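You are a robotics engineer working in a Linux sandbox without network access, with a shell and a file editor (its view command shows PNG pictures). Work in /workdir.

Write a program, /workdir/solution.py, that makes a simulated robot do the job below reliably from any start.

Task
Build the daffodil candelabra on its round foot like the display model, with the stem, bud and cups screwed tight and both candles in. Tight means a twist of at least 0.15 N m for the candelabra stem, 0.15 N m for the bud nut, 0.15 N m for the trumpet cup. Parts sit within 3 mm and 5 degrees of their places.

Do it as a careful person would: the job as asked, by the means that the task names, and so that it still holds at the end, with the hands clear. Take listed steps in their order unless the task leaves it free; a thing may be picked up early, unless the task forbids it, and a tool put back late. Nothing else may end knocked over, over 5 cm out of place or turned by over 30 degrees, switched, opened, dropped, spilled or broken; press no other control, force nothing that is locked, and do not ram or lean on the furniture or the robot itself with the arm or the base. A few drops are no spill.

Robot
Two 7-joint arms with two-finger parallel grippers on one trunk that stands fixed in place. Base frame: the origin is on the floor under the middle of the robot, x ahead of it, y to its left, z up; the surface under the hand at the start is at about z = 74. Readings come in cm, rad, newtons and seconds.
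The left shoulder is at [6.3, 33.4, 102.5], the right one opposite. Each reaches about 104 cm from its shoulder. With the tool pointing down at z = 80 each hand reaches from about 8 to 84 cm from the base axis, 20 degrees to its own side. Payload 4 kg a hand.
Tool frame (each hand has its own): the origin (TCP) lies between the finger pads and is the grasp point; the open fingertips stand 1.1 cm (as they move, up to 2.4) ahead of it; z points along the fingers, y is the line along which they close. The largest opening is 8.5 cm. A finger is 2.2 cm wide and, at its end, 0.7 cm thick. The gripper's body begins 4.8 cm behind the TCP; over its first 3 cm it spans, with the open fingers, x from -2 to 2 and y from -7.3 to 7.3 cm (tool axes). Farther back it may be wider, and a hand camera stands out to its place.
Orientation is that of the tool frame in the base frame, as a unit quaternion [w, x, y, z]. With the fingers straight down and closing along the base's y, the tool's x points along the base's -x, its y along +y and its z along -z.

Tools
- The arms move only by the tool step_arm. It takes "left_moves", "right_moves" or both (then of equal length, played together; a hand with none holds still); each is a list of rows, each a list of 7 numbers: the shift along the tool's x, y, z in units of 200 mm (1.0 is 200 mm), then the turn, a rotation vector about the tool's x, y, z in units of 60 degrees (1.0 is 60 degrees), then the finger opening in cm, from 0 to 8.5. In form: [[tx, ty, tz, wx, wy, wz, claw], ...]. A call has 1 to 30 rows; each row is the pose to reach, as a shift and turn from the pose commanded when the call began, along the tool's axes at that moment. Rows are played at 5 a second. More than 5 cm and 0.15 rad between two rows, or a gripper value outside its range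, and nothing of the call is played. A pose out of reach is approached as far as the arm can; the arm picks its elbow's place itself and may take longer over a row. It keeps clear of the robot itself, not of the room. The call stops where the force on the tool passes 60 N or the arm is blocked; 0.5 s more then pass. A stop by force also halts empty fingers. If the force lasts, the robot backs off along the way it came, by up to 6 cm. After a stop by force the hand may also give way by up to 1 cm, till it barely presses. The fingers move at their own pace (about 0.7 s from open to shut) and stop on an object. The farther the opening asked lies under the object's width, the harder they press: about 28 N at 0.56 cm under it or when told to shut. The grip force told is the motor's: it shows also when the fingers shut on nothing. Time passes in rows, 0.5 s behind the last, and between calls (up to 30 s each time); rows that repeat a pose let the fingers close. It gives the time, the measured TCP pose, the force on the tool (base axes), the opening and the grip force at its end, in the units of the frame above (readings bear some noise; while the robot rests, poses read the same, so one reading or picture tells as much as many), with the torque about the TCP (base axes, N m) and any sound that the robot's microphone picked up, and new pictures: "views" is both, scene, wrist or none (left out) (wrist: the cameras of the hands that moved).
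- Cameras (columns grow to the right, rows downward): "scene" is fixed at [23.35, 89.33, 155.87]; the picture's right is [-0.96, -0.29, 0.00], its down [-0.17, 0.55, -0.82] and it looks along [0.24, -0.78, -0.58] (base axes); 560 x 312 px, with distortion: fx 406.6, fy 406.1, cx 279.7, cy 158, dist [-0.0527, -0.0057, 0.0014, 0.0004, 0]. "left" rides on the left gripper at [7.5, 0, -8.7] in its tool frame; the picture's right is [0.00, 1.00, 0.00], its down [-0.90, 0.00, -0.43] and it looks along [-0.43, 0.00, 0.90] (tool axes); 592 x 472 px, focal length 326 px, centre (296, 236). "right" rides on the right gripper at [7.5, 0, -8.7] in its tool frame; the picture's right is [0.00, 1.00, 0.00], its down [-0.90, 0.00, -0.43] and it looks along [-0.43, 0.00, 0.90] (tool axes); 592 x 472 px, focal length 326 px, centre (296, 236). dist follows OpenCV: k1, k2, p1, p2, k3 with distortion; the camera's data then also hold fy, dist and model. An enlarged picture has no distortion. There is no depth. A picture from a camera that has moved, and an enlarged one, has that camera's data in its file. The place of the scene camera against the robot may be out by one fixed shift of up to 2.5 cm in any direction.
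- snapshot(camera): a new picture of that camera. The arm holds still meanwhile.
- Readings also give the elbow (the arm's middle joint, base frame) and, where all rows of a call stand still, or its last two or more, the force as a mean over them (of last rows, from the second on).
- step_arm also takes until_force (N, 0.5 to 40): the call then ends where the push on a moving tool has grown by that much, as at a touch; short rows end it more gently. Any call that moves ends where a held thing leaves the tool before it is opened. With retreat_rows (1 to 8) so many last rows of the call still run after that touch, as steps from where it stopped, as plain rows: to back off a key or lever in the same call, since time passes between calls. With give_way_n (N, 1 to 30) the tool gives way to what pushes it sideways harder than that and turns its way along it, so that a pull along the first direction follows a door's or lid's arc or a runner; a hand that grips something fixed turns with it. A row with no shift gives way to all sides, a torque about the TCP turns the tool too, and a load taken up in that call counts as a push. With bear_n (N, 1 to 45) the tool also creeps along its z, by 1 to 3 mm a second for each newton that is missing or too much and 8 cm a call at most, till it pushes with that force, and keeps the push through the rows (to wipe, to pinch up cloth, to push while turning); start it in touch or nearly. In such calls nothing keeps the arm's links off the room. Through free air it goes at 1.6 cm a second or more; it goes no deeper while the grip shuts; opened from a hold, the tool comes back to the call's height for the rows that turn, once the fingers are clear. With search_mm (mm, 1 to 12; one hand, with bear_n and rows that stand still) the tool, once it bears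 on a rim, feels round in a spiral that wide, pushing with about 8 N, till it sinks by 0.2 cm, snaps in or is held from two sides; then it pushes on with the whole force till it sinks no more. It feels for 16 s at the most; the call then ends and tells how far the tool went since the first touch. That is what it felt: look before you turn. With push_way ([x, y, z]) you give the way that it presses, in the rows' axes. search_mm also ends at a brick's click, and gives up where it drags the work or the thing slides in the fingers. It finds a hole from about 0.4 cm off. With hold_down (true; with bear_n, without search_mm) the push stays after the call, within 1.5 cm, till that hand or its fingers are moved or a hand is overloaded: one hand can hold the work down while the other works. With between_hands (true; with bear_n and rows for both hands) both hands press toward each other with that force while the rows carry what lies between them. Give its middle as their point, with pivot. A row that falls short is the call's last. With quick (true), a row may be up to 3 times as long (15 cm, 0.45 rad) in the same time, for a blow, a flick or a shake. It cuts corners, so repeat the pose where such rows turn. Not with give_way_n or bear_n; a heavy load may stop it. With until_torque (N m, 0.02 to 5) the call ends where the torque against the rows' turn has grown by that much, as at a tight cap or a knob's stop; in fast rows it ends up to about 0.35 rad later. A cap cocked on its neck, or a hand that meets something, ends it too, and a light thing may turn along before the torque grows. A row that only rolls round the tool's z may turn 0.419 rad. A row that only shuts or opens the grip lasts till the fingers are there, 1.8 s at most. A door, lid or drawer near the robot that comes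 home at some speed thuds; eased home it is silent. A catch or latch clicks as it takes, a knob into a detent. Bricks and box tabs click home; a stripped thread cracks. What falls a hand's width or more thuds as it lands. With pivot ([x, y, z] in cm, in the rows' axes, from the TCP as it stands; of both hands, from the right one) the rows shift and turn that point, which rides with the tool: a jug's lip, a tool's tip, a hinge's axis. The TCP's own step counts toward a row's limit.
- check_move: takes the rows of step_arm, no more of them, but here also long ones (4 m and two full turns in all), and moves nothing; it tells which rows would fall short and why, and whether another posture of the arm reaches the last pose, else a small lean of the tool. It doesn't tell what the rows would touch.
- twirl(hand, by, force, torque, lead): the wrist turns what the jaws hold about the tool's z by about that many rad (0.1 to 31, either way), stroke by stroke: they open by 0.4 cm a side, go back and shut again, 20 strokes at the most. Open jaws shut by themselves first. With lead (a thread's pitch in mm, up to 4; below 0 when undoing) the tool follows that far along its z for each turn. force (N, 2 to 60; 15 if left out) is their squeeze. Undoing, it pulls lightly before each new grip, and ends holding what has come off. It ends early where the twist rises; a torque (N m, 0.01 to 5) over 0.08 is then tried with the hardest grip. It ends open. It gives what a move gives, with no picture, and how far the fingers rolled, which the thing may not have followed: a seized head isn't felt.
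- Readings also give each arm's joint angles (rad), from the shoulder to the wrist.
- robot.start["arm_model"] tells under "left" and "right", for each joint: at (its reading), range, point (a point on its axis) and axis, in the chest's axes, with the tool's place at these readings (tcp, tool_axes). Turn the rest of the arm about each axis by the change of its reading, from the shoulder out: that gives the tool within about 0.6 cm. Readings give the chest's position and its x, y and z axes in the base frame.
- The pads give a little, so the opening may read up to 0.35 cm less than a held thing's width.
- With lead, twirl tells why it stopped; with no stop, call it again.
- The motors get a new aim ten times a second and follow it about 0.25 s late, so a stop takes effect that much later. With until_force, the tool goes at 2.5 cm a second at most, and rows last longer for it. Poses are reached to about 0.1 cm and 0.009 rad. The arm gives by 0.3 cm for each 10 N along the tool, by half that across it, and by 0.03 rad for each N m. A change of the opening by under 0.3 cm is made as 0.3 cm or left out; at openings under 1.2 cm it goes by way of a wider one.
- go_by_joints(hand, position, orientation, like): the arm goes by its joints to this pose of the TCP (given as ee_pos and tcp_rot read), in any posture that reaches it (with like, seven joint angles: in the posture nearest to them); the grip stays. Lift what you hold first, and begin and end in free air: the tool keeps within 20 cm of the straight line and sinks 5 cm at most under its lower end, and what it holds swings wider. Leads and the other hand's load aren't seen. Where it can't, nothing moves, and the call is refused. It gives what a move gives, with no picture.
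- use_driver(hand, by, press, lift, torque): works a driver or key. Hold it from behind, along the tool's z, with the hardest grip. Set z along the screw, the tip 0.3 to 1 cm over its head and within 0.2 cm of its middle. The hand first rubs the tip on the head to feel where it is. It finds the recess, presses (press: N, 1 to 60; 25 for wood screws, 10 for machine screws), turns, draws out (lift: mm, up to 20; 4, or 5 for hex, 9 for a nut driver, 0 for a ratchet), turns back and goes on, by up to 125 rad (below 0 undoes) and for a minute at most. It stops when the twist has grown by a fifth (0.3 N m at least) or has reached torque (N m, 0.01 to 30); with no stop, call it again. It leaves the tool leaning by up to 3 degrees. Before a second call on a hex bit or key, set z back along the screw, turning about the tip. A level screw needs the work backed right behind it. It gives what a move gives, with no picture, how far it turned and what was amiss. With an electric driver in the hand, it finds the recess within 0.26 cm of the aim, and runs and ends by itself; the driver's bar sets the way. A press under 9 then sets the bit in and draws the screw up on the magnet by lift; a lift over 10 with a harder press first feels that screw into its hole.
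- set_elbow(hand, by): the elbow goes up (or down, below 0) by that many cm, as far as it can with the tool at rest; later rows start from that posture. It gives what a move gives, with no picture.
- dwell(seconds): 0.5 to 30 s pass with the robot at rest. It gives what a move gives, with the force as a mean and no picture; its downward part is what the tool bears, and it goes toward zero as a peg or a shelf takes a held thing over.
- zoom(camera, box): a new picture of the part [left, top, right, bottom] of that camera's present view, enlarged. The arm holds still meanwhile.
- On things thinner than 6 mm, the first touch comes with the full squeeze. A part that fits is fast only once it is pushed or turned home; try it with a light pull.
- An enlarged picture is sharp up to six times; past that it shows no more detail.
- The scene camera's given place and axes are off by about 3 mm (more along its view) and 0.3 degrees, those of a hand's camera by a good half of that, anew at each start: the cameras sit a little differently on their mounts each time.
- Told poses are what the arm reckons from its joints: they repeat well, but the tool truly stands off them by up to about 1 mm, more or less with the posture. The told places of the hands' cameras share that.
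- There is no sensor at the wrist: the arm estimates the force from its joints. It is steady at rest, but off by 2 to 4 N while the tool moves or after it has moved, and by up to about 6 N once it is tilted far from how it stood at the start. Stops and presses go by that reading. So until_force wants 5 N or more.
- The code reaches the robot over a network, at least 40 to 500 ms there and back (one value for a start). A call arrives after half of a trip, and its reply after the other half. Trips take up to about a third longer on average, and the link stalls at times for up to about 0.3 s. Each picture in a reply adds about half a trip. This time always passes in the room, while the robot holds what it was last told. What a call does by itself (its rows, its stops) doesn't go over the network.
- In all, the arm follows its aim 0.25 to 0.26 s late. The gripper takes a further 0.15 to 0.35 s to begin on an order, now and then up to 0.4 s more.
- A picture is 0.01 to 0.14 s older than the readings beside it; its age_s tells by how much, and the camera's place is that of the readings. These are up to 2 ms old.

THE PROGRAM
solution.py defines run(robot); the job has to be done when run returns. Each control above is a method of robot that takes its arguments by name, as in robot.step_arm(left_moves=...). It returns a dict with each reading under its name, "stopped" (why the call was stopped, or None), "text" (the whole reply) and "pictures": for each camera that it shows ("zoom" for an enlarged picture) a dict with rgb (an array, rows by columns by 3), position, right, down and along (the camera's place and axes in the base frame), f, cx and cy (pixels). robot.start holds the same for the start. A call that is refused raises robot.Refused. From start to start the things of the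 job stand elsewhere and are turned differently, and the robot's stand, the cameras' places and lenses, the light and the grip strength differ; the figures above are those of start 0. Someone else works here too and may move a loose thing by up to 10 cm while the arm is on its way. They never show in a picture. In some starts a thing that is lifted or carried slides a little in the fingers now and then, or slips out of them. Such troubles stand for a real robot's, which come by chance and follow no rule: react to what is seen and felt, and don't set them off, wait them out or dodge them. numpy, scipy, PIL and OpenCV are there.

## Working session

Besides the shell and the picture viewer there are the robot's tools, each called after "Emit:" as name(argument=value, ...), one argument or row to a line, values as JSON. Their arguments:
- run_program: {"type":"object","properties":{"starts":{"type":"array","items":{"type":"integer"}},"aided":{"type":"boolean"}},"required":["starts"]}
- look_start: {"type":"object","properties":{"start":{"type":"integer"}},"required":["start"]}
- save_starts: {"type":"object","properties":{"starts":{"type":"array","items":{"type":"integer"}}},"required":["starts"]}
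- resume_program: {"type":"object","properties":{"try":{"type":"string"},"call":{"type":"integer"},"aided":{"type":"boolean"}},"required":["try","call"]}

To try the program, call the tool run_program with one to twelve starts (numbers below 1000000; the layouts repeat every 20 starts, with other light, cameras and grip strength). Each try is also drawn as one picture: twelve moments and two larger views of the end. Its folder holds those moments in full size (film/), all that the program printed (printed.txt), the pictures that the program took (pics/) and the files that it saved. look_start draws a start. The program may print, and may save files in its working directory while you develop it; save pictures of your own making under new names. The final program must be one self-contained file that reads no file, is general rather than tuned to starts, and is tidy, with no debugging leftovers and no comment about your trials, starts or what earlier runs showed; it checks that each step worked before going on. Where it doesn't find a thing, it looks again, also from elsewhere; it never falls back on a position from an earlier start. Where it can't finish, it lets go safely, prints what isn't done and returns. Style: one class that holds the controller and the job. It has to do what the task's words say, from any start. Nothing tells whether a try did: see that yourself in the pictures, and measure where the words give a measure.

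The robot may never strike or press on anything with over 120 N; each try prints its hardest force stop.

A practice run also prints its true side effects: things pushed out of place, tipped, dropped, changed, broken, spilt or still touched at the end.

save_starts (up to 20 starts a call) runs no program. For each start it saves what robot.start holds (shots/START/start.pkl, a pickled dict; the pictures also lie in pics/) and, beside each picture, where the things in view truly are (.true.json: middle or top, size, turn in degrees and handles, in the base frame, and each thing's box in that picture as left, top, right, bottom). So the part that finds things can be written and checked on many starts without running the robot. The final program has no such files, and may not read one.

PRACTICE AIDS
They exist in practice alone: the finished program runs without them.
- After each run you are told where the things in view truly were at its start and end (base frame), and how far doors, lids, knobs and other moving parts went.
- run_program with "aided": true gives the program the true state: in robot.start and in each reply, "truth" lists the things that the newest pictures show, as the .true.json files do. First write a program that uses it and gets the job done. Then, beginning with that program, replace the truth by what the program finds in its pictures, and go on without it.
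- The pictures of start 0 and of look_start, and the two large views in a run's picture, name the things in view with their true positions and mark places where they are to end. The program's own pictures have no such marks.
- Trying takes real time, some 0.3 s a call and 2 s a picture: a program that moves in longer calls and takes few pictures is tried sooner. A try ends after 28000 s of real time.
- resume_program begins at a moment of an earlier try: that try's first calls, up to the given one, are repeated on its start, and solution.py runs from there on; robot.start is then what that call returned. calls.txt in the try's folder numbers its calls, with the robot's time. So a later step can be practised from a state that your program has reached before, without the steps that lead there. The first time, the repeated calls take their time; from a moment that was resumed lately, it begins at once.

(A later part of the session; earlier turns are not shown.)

Emit:
run_program(
  starts=[7,8,12,13,15,16,18,19,10,17,5,9],
  aided=true,
)

```text
start 7: the program ran to its end; ended at 1288 s after 817 calls; force stops 0; side effects: none; picture: runs/018_start7/film.png
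truly, at the start (base frame, cm): candelabra foot middle [45.0, -1.6, 76.3], turned -29.0 degrees; leaf collar middle [26.8, -11.6, 76.1], turned 19.0 degrees; candelabra arm middle [39.4, 20.5, 78.6], turned -105.0 degrees; petal ring middle [34.5, -22.0, 77.0], turned -90.0 degrees; lilac candle middle [60.4, -13.4, 79.8], turned -84.0 degrees; petal ring middle [34.5, -31.5, 77.0], turned -90.0 degrees; lilac candle middle [61.1, -19.9, 79.8], turned -84.0 degrees; candelabra stem middle [32.2, 30.1, 80.8], turned -105.0 degrees; bud nut middle [47.2, -31.2, 76.7], turned 151.0 degrees; trumpet cup middle [57.3, 3.1, 75.9], turned 11.0 degrees; trumpet cup middle [27.5, -20.2, 75.9], turned -4.0 degrees; finished display model middle [72.7, -4.4, 92.1], turned -90.0 degrees; parts board middle [35.1, 21.6, 76.4], turned -105.0 degrees; parts board middle [39.0, -29.0, 75.5], turned -90.0 degrees; display riser middle [72.7, -4.4, 76.5], turned -90.0 degrees; candle block middle [60.7, -16.6, 75.3], turned -84.0 degrees
truly, at the end (base frame, cm): candelabra foot middle [45.1, -2.0, 76.3], turned -30.0 degrees; leaf collar middle [45.1, -1.9, 78.5], turned -16.0 degrees; candelabra arm middle [45.0, -1.9, 87.1], turned -14.0 degrees; petal ring middle [37.3, 0.0, 88.7], turned -75.0 degrees; lilac candle middle [52.8, -3.9, 95.1], turned -103.0 degrees; petal ring middle [52.8, -4.0, 88.7], turned -135.0 degrees; lilac candle middle [37.3, 0.1, 95.1], turned -13.0 degrees; candelabra stem middle [45.1, -2.0, 83.2], turned -160.0 degrees; bud nut middle [45.1, -2.0, 89.8], turned 138.0 degrees; trumpet cup middle [52.8, -3.9, 90.7], turned 1.0 degrees; trumpet cup middle [37.3, 0.1, 90.7], turned -59.0 degrees; parts board middle [39.0, -29.0, 75.5], turned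 -90.0 degrees
The candelabra is built.

start 8: the program ran to its end; ended at 1386 s after 859 calls; force stops 0; side effects: none; picture: runs/018_start8/film.png
truly, at the start (base frame, cm): candelabra foot middle [59.0, 14.6, 76.3], turned -171.0 degrees; leaf collar middle [27.7, -3.2, 76.1], turned -150.0 degrees; candelabra arm middle [43.1, 16.9, 78.6], turned -93.0 degrees; petal ring middle [26.4, -20.8, 77.0], turned -78.0 degrees; lilac candle middle [49.2, -22.7, 79.8], turned -80.0 degrees; petal ring middle [28.4, -30.1, 77.0], turned -78.0 degrees; lilac candle middle [50.3, -29.2, 79.8], turned -80.0 degrees; candelabra stem middle [34.1, 24.9, 80.8], turned -93.0 degrees; bud nut middle [50.0, -37.1, 75.2], turned 86.0 degrees; trumpet cup middle [50.3, -5.8, 75.9], turned -11.0 degrees; trumpet cup middle [53.2, -11.7, 75.9], turned -67.0 degrees; parts board middle [38.7, 17.2, 76.4], turned -93.0 degrees; candle block middle [49.7, -25.9, 75.3], turned -80.0 degrees; finished display model middle [69.7, -15.7, 92.1], turned -90.0 degrees; parts board middle [32.3, -26.7, 75.5], turned -78.0 degrees; display riser middle [69.7, -15.7, 76.5], turned -90.0 degrees
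truly, at the end (base frame, cm): candelabra foot middle [59.5, 15.3, 76.3], turned -170.0 degrees; leaf collar middle [59.4, 15.4, 78.5], turned -180.0 degrees; candelabra arm middle [59.5, 15.3, 87.1], turned -1.0 degrees; petal ring middle [51.5, 15.4, 88.7], turned -2.0 degrees; lilac candle middle [51.5, 15.4, 95.1], turned -59.0 degrees; petal ring middle [67.5, 15.3, 88.7], turned -1.0 degrees; lilac candle middle [67.5, 15.2, 95.1], turned -48.0 degrees; candelabra stem middle [59.5, 15.3, 83.2], turned -170.0 degrees; bud nut middle [59.5, 15.3, 89.8], turned -87.0 degrees; trumpet cup middle [67.5, 15.2, 90.7], turned -5.0 degrees; trumpet cup middle [51.5, 15.4, 90.7], turned -57.0 degrees; candle block middle [49.7, -25.9, 75.3], turned -80.0 degrees; finished display model middle [69.7, -15.7, 92.1], turned -90.0 degrees
bud: it slipped out of the fingers
bud: the left arm has no way there
The candelabra is built.

start 12: the program ran to its end; ended at 1497 s after 851 calls; force stops 0; side effects: none; picture: runs/018_start12/film.png
truly, at the start (base frame, cm): candelabra foot middle [51.7, 4.8, 76.3], turned 7.0 degrees; leaf collar middle [66.2, 1.7, 76.1], turned -131.0 degrees; candelabra arm middle [51.7, 28.9, 78.6], turned -77.0 degrees; petal ring middle [43.1, -15.6, 77.0], turned -108.0 degrees; lilac candle middle [61.6, -15.1, 79.8], turned -87.0 degrees; petal ring middle [40.2, -24.6, 77.0], turned -108.0 degrees; lilac candle middle [61.9, -21.7, 79.8], turned -87.0 degrees; candelabra stem middle [40.8, 34.2, 80.8], turned -77.0 degrees; bud nut middle [61.8, -7.3, 75.2], turned 63.0 degrees; trumpet cup middle [38.7, 7.2, 75.9], turned -139.0 degrees; trumpet cup middle [37.4, -5.4, 75.9], turned -32.0 degrees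; parts board middle [47.4, 28.0, 76.4], turned -77.0 degrees; parts board middle [45.2, -23.6, 75.5], turned -108.0 degrees; candle block middle [61.8, -18.4, 75.3], turned -87.0 degrees; finished display model middle [83.4, -6.3, 92.1], turned -81.0 degrees
truly, at the end (base frame, cm): candelabra foot middle [52.2, 5.7, 76.3], turned 8.0 degrees; leaf collar middle [52.2, 5.6, 78.5], turned 179.0 degrees; candelabra arm middle [52.2, 5.6, 87.1], turned -5.0 degrees; petal ring middle [60.2, 5.0, 88.7], turned -65.0 degrees; lilac candle middle [44.3, 6.3, 95.1], turned -53.0 degrees; petal ring middle [44.3, 6.3, 88.7], turned -124.0 degrees; lilac candle middle [60.2, 5.0, 95.1], turned -64.0 degrees; candelabra stem middle [52.2, 5.7, 83.2], turned -132.0 degrees; bud nut middle [52.2, 5.7, 89.8], turned -162.0 degrees; trumpet cup middle [60.2, 5.0, 90.7], turned 143.0 degrees; trumpet cup middle [44.3, 6.3, 90.7], turned -35.0 degrees; parts board middle [47.4, 28.0, 76.4], turned -77.0 degrees; parts board middle [45.2, -23.6, 75.5], turned -108.0 degrees
The candelabra is built.

start 13: the program ran to its end; ended at 713 s after 434 calls; force stops 0; side effects: none; picture: runs/018_start13/film.png
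truly, at the start (base frame, cm): candelabra foot middle [33.8, -0.6, 76.3], turned -85.0 degrees; leaf collar middle [54.7, 15.2, 76.1], turned 162.0 degrees; candelabra arm middle [35.2, 21.5, 78.6], turned -82.0 degrees; petal ring middle [35.1, -19.4, 77.0], turned -114.0 degrees; lilac candle middle [57.1, -20.8, 79.8], turned -97.0 degrees; petal ring middle [31.3, -28.1, 77.0], turned -114.0 degrees; lilac candle middle [56.4, -27.4, 79.8], turned -97.0 degrees; candelabra stem middle [24.7, 27.7, 80.8], turned -82.0 degrees; bud nut middle [26.3, -35.4, 76.7], turned 1.0 degrees; trumpet cup middle [50.1, -2.3, 75.9], turned -67.0 degrees; trumpet cup middle [54.7, -9.8, 75.9], turned -139.0 degrees; finished display model middle [71.8, -3.2, 92.1], turned -105.0 degrees; parts board middle [30.7, 20.9, 76.4], turned -82.0 degrees; display riser middle [71.8, -3.2, 76.5], turned -105.0 degrees; parts board middle [36.4, -27.6, 75.5], turned -114.0 degrees; candle block middle [56.8, -24.1, 75.3], turned -97.0 degrees
truly, at the end (base frame, cm): candelabra foot middle [33.9, -0.5, 76.3], turned -85.0 degrees; leaf collar middle [33.9, -0.5, 78.5], turned -151.0 degrees; candelabra arm middle [33.9, -0.5, 87.1], turned -148.0 degrees; petal ring middle [35.1, -19.4, 77.0], turned -114.0 degrees; lilac candle middle [57.1, -20.8, 79.8], turned -97.0 degrees; petal ring middle [31.3, -28.1, 77.0], turned -114.0 degrees; lilac candle middle [56.4, -27.4, 79.8], turned -97.0 degrees; candelabra stem middle [33.9, -0.5, 83.2], turned -116.0 degrees; bud nut middle [44.0, -12.2, 75.3], turned 79.0 degrees; trumpet cup middle [50.1, -2.3, 75.9], turned -67.0 degrees; trumpet cup middle [54.7, -9.8, 75.9], turned -139.0 degrees; candle block middle [56.8, -24.1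, 75.3], turned -97.0 degrees; parts board middle [36.4, -27.6, 75.5], turned -114.0 degrees
bud: the left arm has no way there
bud: the left arm has no way there
bud: the left arm has no way there
bud: the left arm has no way there
bud: the left arm has no way there
bud: the left arm fell short
bud: the left arm has no way there
bud: the left arm has no way there
bud: the left arm has no way there
bud: the left arm has no way there
bud: the left arm has no way there
bud: the left arm has no way there
bud: the left arm has no way there
Stopped: bud: the left arm has no way there
Not done: bud, petals 1, cup 1, petals 2, cup 2, candle 1, candle 2

start 15: the program ran to its end; ended at 1291 s after 807 calls; force stops 0; side effects: none; picture: runs/018_start15/film.png
truly, at the start (base frame, cm): candelabra foot middle [37.1, -3.3, 76.3], turned 90.0 degrees; leaf collar middle [24.6, 26.3, 76.1], turned -125.0 degrees; candelabra arm middle [52.2, 22.6, 78.6], turned -80.0 degrees; petal ring middle [27.7, -16.1, 77.0], turned -90.0 degrees; lilac candle middle [54.0, -13.7, 79.8], turned -80.0 degrees; petal ring middle [27.8, -25.6, 77.0], turned -90.0 degrees; lilac candle middle [55.1, -20.2, 79.8], turned -80.0 degrees; candelabra stem middle [41.6, 28.4, 80.8], turned -80.0 degrees; bud nut middle [52.5, -4.4, 75.2], turned -106.0 degrees; trumpet cup middle [62.3, -21.2, 75.9], turned -40.0 degrees; trumpet cup middle [47.5, 1.7, 75.9], turned 141.0 degrees; finished display model middle [71.6, 6.1, 92.1], turned -94.0 degrees; parts board middle [47.8, 21.8, 76.4], turned -80.0 degrees; display riser middle [71.6, 6.1, 76.5], turned -94.0 degrees; candle block middle [54.5, -16.9, 75.3], turned -80.0 degrees; parts board middle [32.2, -23.1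, 75.5], turned -90.0 degrees
truly, at the end (base frame, cm): candelabra foot middle [37.2, -2.6, 76.3], turned 91.0 degrees; leaf collar middle [37.2, -2.6, 78.5], turned -150.0 degrees; candelabra arm middle [37.2, -2.6, 87.1], turned 31.0 degrees; petal ring middle [44.1, 1.4, 88.7], turned -29.0 degrees; lilac candle middle [30.3, -6.6, 95.1], turned -52.0 degrees; petal ring middle [30.3, -6.7, 88.7], turned -90.0 degrees; lilac candle middle [44.1, 1.5, 95.1], turned -80.0 degrees; candelabra stem middle [37.2, -2.6, 83.2], turned -134.0 degrees; bud nut middle [37.2, -2.6, 89.8], turned -93.0 degrees; trumpet cup middle [30.3, -6.6, 90.7], turned -21.0 degrees; trumpet cup middle [44.1, 1.5, 90.7], turned -41.0 degrees; parts board middle [47.7, 21.8, 76.4], turned -80.0 degrees
The candelabra is built.

start 16: the program ran to its end; ended at 1331 s after 867 calls; force stops 0; side effects: none; picture: runs/018_start16/film.png
truly, at the start (base frame, cm): candelabra foot middle [59.0, -4.0, 76.3], turned 60.0 degrees; leaf collar middle [37.5, 22.2, 76.1], turned -150.0 degrees; candelabra arm middle [53.6, 25.8, 78.6], turned -78.0 degrees; petal ring middle [39.5, -22.0, 77.0], turned -90.0 degrees; lilac candle middle [59.7, -19.0, 79.8], turned -105.0 degrees; petal ring middle [39.5, -31.5, 77.0], turned -90.0 degrees; lilac candle middle [58.1, -25.4, 79.8], turned -105.0 degrees; candelabra stem middle [42.8, 31.2, 80.8], turned -78.0 degrees; bud nut middle [52.3, -34.2, 76.7], turned -131.0 degrees; trumpet cup middle [33.0, -31.3, 75.9], turned 173.0 degrees; trumpet cup middle [36.7, -3.8, 75.9], turned -162.0 degrees; parts board middle [44.0, -29.0, 75.5], turned -90.0 degrees; parts board middle [49.2, 24.9, 76.4], turned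 -78.0 degrees; finished display model middle [75.9, -8.5, 92.1], turned -86.0 degrees; candle block middle [58.9, -22.2, 75.3], turned -105.0 degrees; display riser middle [75.9, -8.5, 76.5], turned -86.0 degrees
truly, at the end (base frame, cm): candelabra foot middle [59.3, -4.6, 76.3], turned 59.0 degrees; leaf collar middle [59.3, -4.7, 78.5], turned 134.0 degrees; candelabra arm middle [59.2, -4.6, 87.1], turned -45.0 degrees; petal ring middle [64.9, -10.4, 88.7], turned 14.0 degrees; lilac candle middle [53.6, 1.1, 95.1], turned -68.0 degrees; petal ring middle [53.6, 1.1, 88.7], turned -166.0 degrees; lilac candle middle [64.8, -10.3, 95.1], turned -81.0 degrees; candelabra stem middle [59.3, -4.6, 83.2], turned -132.0 degrees; bud nut middle [59.3, -4.6, 89.8], turned -64.0 degrees; trumpet cup middle [64.8, -10.3, 90.7], turned -67.0 degrees; trumpet cup middle [53.6, 1.1, 90.7], turned 166.0 degrees; parts board middle [44.0, -29.0, 75.5], turned -90.0 degrees; parts board middle [49.2, 24.9, 76.4], turned -78.0 degrees; candle block middle [58.9, -22.2, 75.3], turned -105.0 degrees
foot: the right arm has no way there
The candelabra is built.

start 18: the program ran to its end; ended at 1500 s after 847 calls; force stops 0; side effects: none; picture: runs/018_start18/film.png
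truly, at the start (base frame, cm): candelabra foot middle [43.7, 15.2, 76.3], turned 169.0 degrees; leaf collar middle [35.4, 55.9, 76.1], turned 155.0 degrees; candelabra arm middle [49.4, 41.1, 78.6], turned -96.0 degrees; petal ring middle [45.1, -1.7, 77.0], turned -88.0 degrees; lilac candle middle [73.8, 7.7, 79.8], turned -100.0 degrees; petal ring middle [45.5, -11.2, 77.0], turned -88.0 degrees; lilac candle middle [72.6, 1.2, 79.8], turned -100.0 degrees; candelabra stem middle [40.7, 49.5, 80.8], turned -96.0 degrees; bud nut middle [65.3, -14.5, 75.2], turned -141.0 degrees; trumpet cup middle [50.8, -23.4, 75.9], turned 116.0 degrees; trumpet cup middle [37.5, -3.2, 75.9], turned 24.0 degrees; parts board middle [49.9, -8.5, 75.5], turned -88.0 degrees; parts board middle [45.0, 41.6, 76.4], turned -96.0 degrees; finished display model middle [81.2, 27.0, 92.1], turned -88.0 degrees; candle block middle [73.2, 4.5, 75.3], turned -100.0 degrees
truly, at the end (base frame, cm): candelabra foot middle [40.8, 9.3, 76.3], turned 166.0 degrees; leaf collar middle [40.9, 9.3, 78.5], turned 147.0 degrees; candelabra arm middle [40.8, 9.3, 87.1], turned 147.0 degrees; petal ring middle [47.5, 5.0, 88.7], turned -33.0 degrees; lilac candle middle [34.1, 13.6, 95.1], turned -111.0 degrees; petal ring middle [34.2, 13.6, 88.7], turned -93.0 degrees; lilac candle middle [47.6, 5.0, 95.1], turned -117.0 degrees; candelabra stem middle [40.8, 9.3, 83.2], turned -174.0 degrees; bud nut middle [40.8, 9.3, 89.8], turned 169.0 degrees; trumpet cup middle [34.1, 13.7, 90.7], turned 142.0 degrees; trumpet cup middle [47.5, 5.0, 90.7], turned 13.0 degrees; parts board middle [45.0, 41.6, 76.4], turned -96.0 degrees; finished display model middle [81.2, 27.0, 92.1], turned -88.0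 degrees
The candelabra is built.

start 19: the program ran to its end; ended at 1342 s after 837 calls; force stops 0; side effects: none; picture: runs/018_start19/film.png
truly, at the start (base frame, cm): candelabra foot middle [47.6, 14.6, 76.3], turned 57.0 degrees; leaf collar middle [42.9, 38.8, 76.3], turned -33.0 degrees; candelabra arm middle [58.0, 40.5, 78.6], turned -89.0 degrees; petal ring middle [42.0, -5.3, 77.0], turned -70.0 degrees; lilac candle middle [65.9, -3.2, 79.8], turned -66.0 degrees; petal ring middle [45.3, -14.3, 77.0], turned -70.0 degrees; lilac candle middle [68.6, -9.2, 79.8], turned -66.0 degrees; candelabra stem middle [48.4, 47.8, 80.8], turned -89.0 degrees; bud nut middle [55.8, -7.7, 76.7], turned -133.0 degrees; trumpet cup middle [66.1, 17.7, 75.9], turned -46.0 degrees; trumpet cup middle [72.3, 7.0, 75.9], turned 115.0 degrees; parts board middle [48.6, -10.4, 75.5], turned -70.0 degrees; parts board middle [53.5, 40.4, 76.4], turned -89.0 degrees; candle block middle [67.2, -6.2, 75.3], turned -66.0 degrees
truly, at the end (base frame, cm): candelabra foot middle [47.8, 15.1, 76.3], turned 57.0 degrees; leaf collar middle [47.8, 15.2, 78.5], turned 9.0 degrees; candelabra arm middle [47.8, 15.1, 87.1], turned -174.0 degrees; petal ring middle [55.8, 15.9, 88.7], turned 6.0 degrees; lilac candle middle [55.8, 15.9, 95.1], turned -63.0 degrees; petal ring middle [39.9, 14.2, 88.7], turned 7.0 degrees; lilac candle middle [39.9, 14.3, 95.1], turned -29.0 degrees; candelabra stem middle [47.8, 15.1, 83.2], turned -143.0 degrees; bud nut middle [47.8, 15.1, 89.8], turned 146.0 degrees; trumpet cup middle [55.8, 16.0, 90.7], turned -87.0 degrees; trumpet cup middle [39.9, 14.2, 90.7], turned 84.0 degrees; parts board middle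 [53.5, 40.4, 76.4], turned -89.0 degrees
The candelabra is built.

start 10: the program ran to its end; ended at 1322 s after 903 calls; force stops 0; side effects: none; picture: runs/018_start10/film.png
truly, at the start (base frame, cm): candelabra foot middle [49.9, 0.8, 76.3], turned -80.0 degrees; leaf collar middle [70.0, 30.6, 76.1], turned 31.0 degrees; candelabra arm middle [61.2, 26.8, 78.6], turned -93.0 degrees; petal ring middle [42.6, -16.1, 77.0], turned -90.0 degrees; lilac candle middle [63.4, -18.2, 79.8], turned -70.0 degrees; petal ring middle [42.6, -25.6, 77.0], turned -90.0 degrees; lilac candle middle [65.6, -24.4, 79.8], turned -70.0 degrees; candelabra stem middle [52.2, 34.8, 80.8], turned -93.0 degrees; bud nut middle [65.4, -10.6, 75.2], turned -108.0 degrees; trumpet cup middle [53.0, -6.9, 75.4], turned -18.0 degrees; trumpet cup middle [69.0, -2.4, 75.9], turned 176.0 degrees; parts board middle [56.7, 27.0, 76.4], turned -93.0 degrees; parts board middle [47.1, -23.1, 75.5], turned -90.0 degrees; finished display model middle [82.8, 1.7, 92.1], turned -82.0 degrees; candle block middle [64.5, -21.3, 75.3], turned -70.0 degrees; display riser middle [82.8, 1.7, 76.5], turned -82.0 degrees
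truly, at the end (base frame, cm): candelabra foot middle [50.2, 1.5, 76.3], turned -83.0 degrees; leaf collar middle [50.2, 1.5, 78.5], turned -5.0 degrees; candelabra arm middle [50.1, 1.5, 87.1], turned -6.0 degrees; petal ring middle [42.2, 2.4, 88.7], turned -127.0 degrees; lilac candle middle [58.1, 0.6, 95.1], turned -61.0 degrees; petal ring middle [58.0, 0.5, 88.7], turned -126.0 degrees; lilac candle middle [42.2, 2.4, 95.1], turned -29.0 degrees; candelabra stem middle [50.2, 1.5, 83.2], turned -153.0 degrees; bud nut middle [50.2, 1.5, 89.8], turned -112.0 degrees; trumpet cup middle [42.2, 2.4, 90.7], turned -69.0 degrees; trumpet cup middle [58.1, 0.6, 90.7], turned 152.0 degrees; parts board middle [56.7, 27.0, 76.4], turned -93.0 degrees; parts board middle [47.1, -23.1, 75.5], turned -90.0 degrees
cup 2: it slipped out of the fingers
The candelabra is built.

start 17: the program ran to its end; ended at 1293 s after 884 calls; force stops 0; side effects: none; picture: runs/018_start17/film.png
truly, at the start (base frame, cm): candelabra foot middle [49.5, -7.5, 76.3], turned -89.0 degrees; leaf collar middle [48.1, 27.0, 76.1], turned -137.0 degrees; candelabra arm middle [40.1, 21.7, 78.6], turned -94.0 degrees; petal ring middle [40.7, -20.6, 77.0], turned -87.0 degrees; lilac candle middle [60.2, -18.4, 79.8], turned -89.0 degrees; petal ring middle [41.1, -30.1, 77.0], turned -87.0 degrees; lilac candle middle [60.3, -25.0, 79.8], turned -89.0 degrees; candelabra stem middle [31.1, 29.8, 80.8], turned -94.0 degrees; bud nut middle [60.7, -5.2, 75.2], turned -162.0 degrees; trumpet cup middle [67.1, -19.9, 75.9], turned 96.0 degrees; trumpet cup middle [32.4, -21.8, 75.9], turned -163.0 degrees; finished display model middle [75.1, 3.1, 92.1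], turned -108.0 degrees; display riser middle [75.1, 3.1, 76.5], turned -108.0 degrees; parts board middle [35.6, 21.9, 76.4], turned -94.0 degrees; parts board middle [45.5, -27.3, 75.5], turned -87.0 degrees; candle block middle [60.3, -21.7, 75.3], turned -89.0 degrees
truly, at the end (base frame, cm): candelabra foot middle [49.5, -7.8, 76.3], turned -89.0 degrees; leaf collar middle [49.6, -7.9, 78.5], turned 180.0 degrees; candelabra arm middle [49.5, -7.9, 87.1], turned -7.0 degrees; petal ring middle [41.7, -6.9, 88.7], turned -127.0 degrees; lilac candle middle [57.4, -8.9, 95.1], turned -35.0 degrees; petal ring middle [57.5, -8.9, 88.7], turned -67.0 degrees; lilac candle middle [41.6, -6.9, 95.1], turned -69.0 degrees; candelabra stem middle [49.5, -7.8, 83.2], turned 133.0 degrees; bud nut middle [49.5, -7.8, 89.8], turned -31.0 degrees; trumpet cup middle [41.6, -6.9, 90.7], turned 104.0 degrees; trumpet cup middle [57.5, -8.9, 90.7], turned 83.0 degrees; parts board middle [45.5, -27.3, 75.5], turned -87.0 degrees
bud: it slipped out of the fingers
collar: it slipped out of the fingers
The candelabra is built.

start 5: the program ran to its end; ended at 313 s after 154 calls; force stops 0; side effects: none; picture: runs/018_start5/film.png
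truly, at the start (base frame, cm): candelabra foot middle [39.3, 12.3, 76.3], turned 86.0 degrees; leaf collar middle [37.2, 50.4, 76.1], turned -166.0 degrees; candelabra arm middle [43.8, 36.3, 78.6], turned -90.0 degrees; petal ring middle [40.4, -1.8, 77.0], turned -94.0 degrees; lilac candle middle [60.1, -2.5, 79.8], turned -58.0 degrees; petal ring middle [39.8, -11.3, 77.0], turned -94.0 degrees; lilac candle middle [63.6, -8.0, 79.8], turned -58.0 degrees; candelabra stem middle [34.3, 43.8, 80.8], turned -90.0 degrees; bud nut middle [48.4, -22.6, 75.3], turned -76.0 degrees; trumpet cup middle [58.1, 6.8, 75.9], turned -136.0 degrees; trumpet cup middle [33.0, -14.8, 75.9], turned -148.0 degrees; finished display model middle [75.1, 19.9, 92.1], turned -107.0 degrees; parts board middle [39.3, 36.3, 76.4], turned -90.0 degrees; parts board middle [44.5, -9.1, 75.5], turned -94.0 degrees; display riser middle [75.1, 19.9, 76.5], turned -107.0 degrees; candle block middle [61.8, -5.3, 75.3], turned -58.0 degrees
truly, at the end (base frame, cm): candelabra foot middle [39.3, 12.3, 76.3], turned 86.0 degrees; leaf collar middle [39.3, 12.2, 78.5], turned 50.0 degrees; candelabra arm middle [43.8, 36.3, 78.6], turned -90.0 degrees; petal ring middle [40.4, -1.8, 77.0], turned -94.0 degrees; petal ring middle [39.8, -11.3, 77.0], turned -94.0 degrees; lilac candle middle [63.6, -8.0, 79.8], turned -58.0 degrees; candelabra stem middle [34.3, 43.8, 80.8], turned -90.0 degrees; bud nut middle [55.9, 18.0, 76.1], turned -135.0 degrees; trumpet cup middle [58.1, 6.8, 75.9], turned -136.0 degrees; trumpet cup middle [33.0, -14.8, 75.9], turned -148.0 degrees; parts board middle [39.3, 36.3, 76.4], turned -90.0 degrees; finished display model middle [75.1, 19.9, 92.1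], turned -107.0 degrees
Stopped: the collar is nowhere to be seen
Not done: collar, stem, arm, bud, petals 1, cup 1, petals 2, cup 2, candle 1, candle 2

start 9: the program ran to its end; ended at 1692 s after 1053 calls; force stops 0; side effects: none; picture: runs/018_start9/film.png
truly, at the start (base frame, cm): candelabra foot middle [33.3, -1.8, 76.3], turned 102.0 degrees; leaf collar middle [48.4, -2.5, 76.1], turned 36.0 degrees; candelabra arm middle [44.2, 26.1, 78.6], turned -70.0 degrees; petal ring middle [31.8, -17.7, 77.0], turned -86.0 degrees; lilac candle middle [51.5, -19.3, 79.8], turned -71.0 degrees; petal ring middle [32.4, -27.2, 77.0], turned -86.0 degrees; lilac candle middle [53.6, -25.6, 79.8], turned -71.0 degrees; candelabra stem middle [32.7, 29.9, 80.8], turned -70.0 degrees; bud nut middle [58.1, -10.4, 75.2], turned 166.0 degrees; trumpet cup middle [40.7, -17.1, 77.3], turned -86.0 degrees; trumpet cup middle [60.3, -20.0, 75.9], turned 91.0 degrees; finished display model middle [69.6, 10.7, 92.1], turned -67.0 degrees; display riser middle [69.6, 10.7, 76.5], turned -67.0 degrees; parts board middle [40.0, 24.6, 76.4], turned -70.0 degrees; candle block middle [52.5, -22.5, 75.3], turned -71.0 degrees; parts board middle [36.7, -24.4, 75.5], turned -86.0 degrees
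truly, at the end (base frame, cm): candelabra foot middle [31.1, -6.6, 76.3], turned 73.0 degrees; leaf collar middle [31.0, -6.7, 78.5], turned -64.0 degrees; candelabra arm middle [31.0, -6.7, 87.1], turned -69.0 degrees; petal ring middle [28.2, 0.8, 88.7], turned -69.0 degrees; lilac candle middle [33.9, -14.1, 95.1], turned -51.0 degrees; petal ring middle [33.9, -14.1, 88.7], turned -129.0 degrees; lilac candle middle [28.2, 0.9, 95.1], turned -26.0 degrees; candelabra stem middle [31.1, -6.6, 83.2], turned -150.0 degrees; bud nut middle [31.1, -6.6, 89.8], turned -164.0 degrees; trumpet cup middle [33.8, -14.1, 90.7], turned -100.0 degrees; trumpet cup middle [28.2, 0.8, 90.7], turned 105.0 degrees; candle block middle [52.5, -22.5, 75.3], turned -71.0 degrees; parts board middle [39.9, 24.6, 76.4], turned -70.0 degrees
stem: it is not between the fingers
The candelabra is built.
```

```bash
cd /workdir && cat dev/lg.sh && grep -n "RAISED\|unwind\|go_by_joints" runs/018_start*/log.txt | cut -c1-200 | awk -F: '{print $1}' | sort | uniq -c; grep -n "RAISED" runs/018_start13/log.txt | head -5 | cut -c1-200
```

```text
# usage: lg.sh run [from] [to]  -- condensed log
grep -vE "travel |best_fit|  fit sup|plan_fetch|spot ->|find .* v[0-9]+$|measure_load [a-z]+ ?[12]? v|\(checkpoint|stud_point" runs/$1/log.txt | awk -v a=${2:-0} -v b=${3:-99999} '$1>=a && $1<=b' | sed -E "s/ cpu[0-9.]+$//; s/; the commanded pose is now the measured one//; s/, 'push_way': \[[^]]*\]//; s/  +/ /g" | cut -c1-${W:-210}
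     17 runs/018_start10/log.txt
     15 runs/018_start12/log.txt
     67 runs/018_start13/log.txt
     15 runs/018_start15/log.txt
     10 runs/018_start16/log.txt
      5 runs/018_start17/log.txt
      9 runs/018_start18/log.txt
      9 runs/018_start19/log.txt
      5 runs/018_start5/log.txt
      3 runs/018_start7/log.txt
     15 runs/018_start8/log.txt
     20 runs/018_start9/log.txt
249: 403.4 #261   travel RAISED RuntimeError('the left arm has no way there')
250: 403.4 #261  pick RAISED RuntimeError('the left arm has no way there')
269: 423.2 #274   travel RAISED RuntimeError('the left arm has no way there')
270: 423.2 #274  pick RAISED RuntimeError('the left arm has no way there')
288: 445.1 #288   travel RAISED RuntimeError('the left arm has no way there')
```

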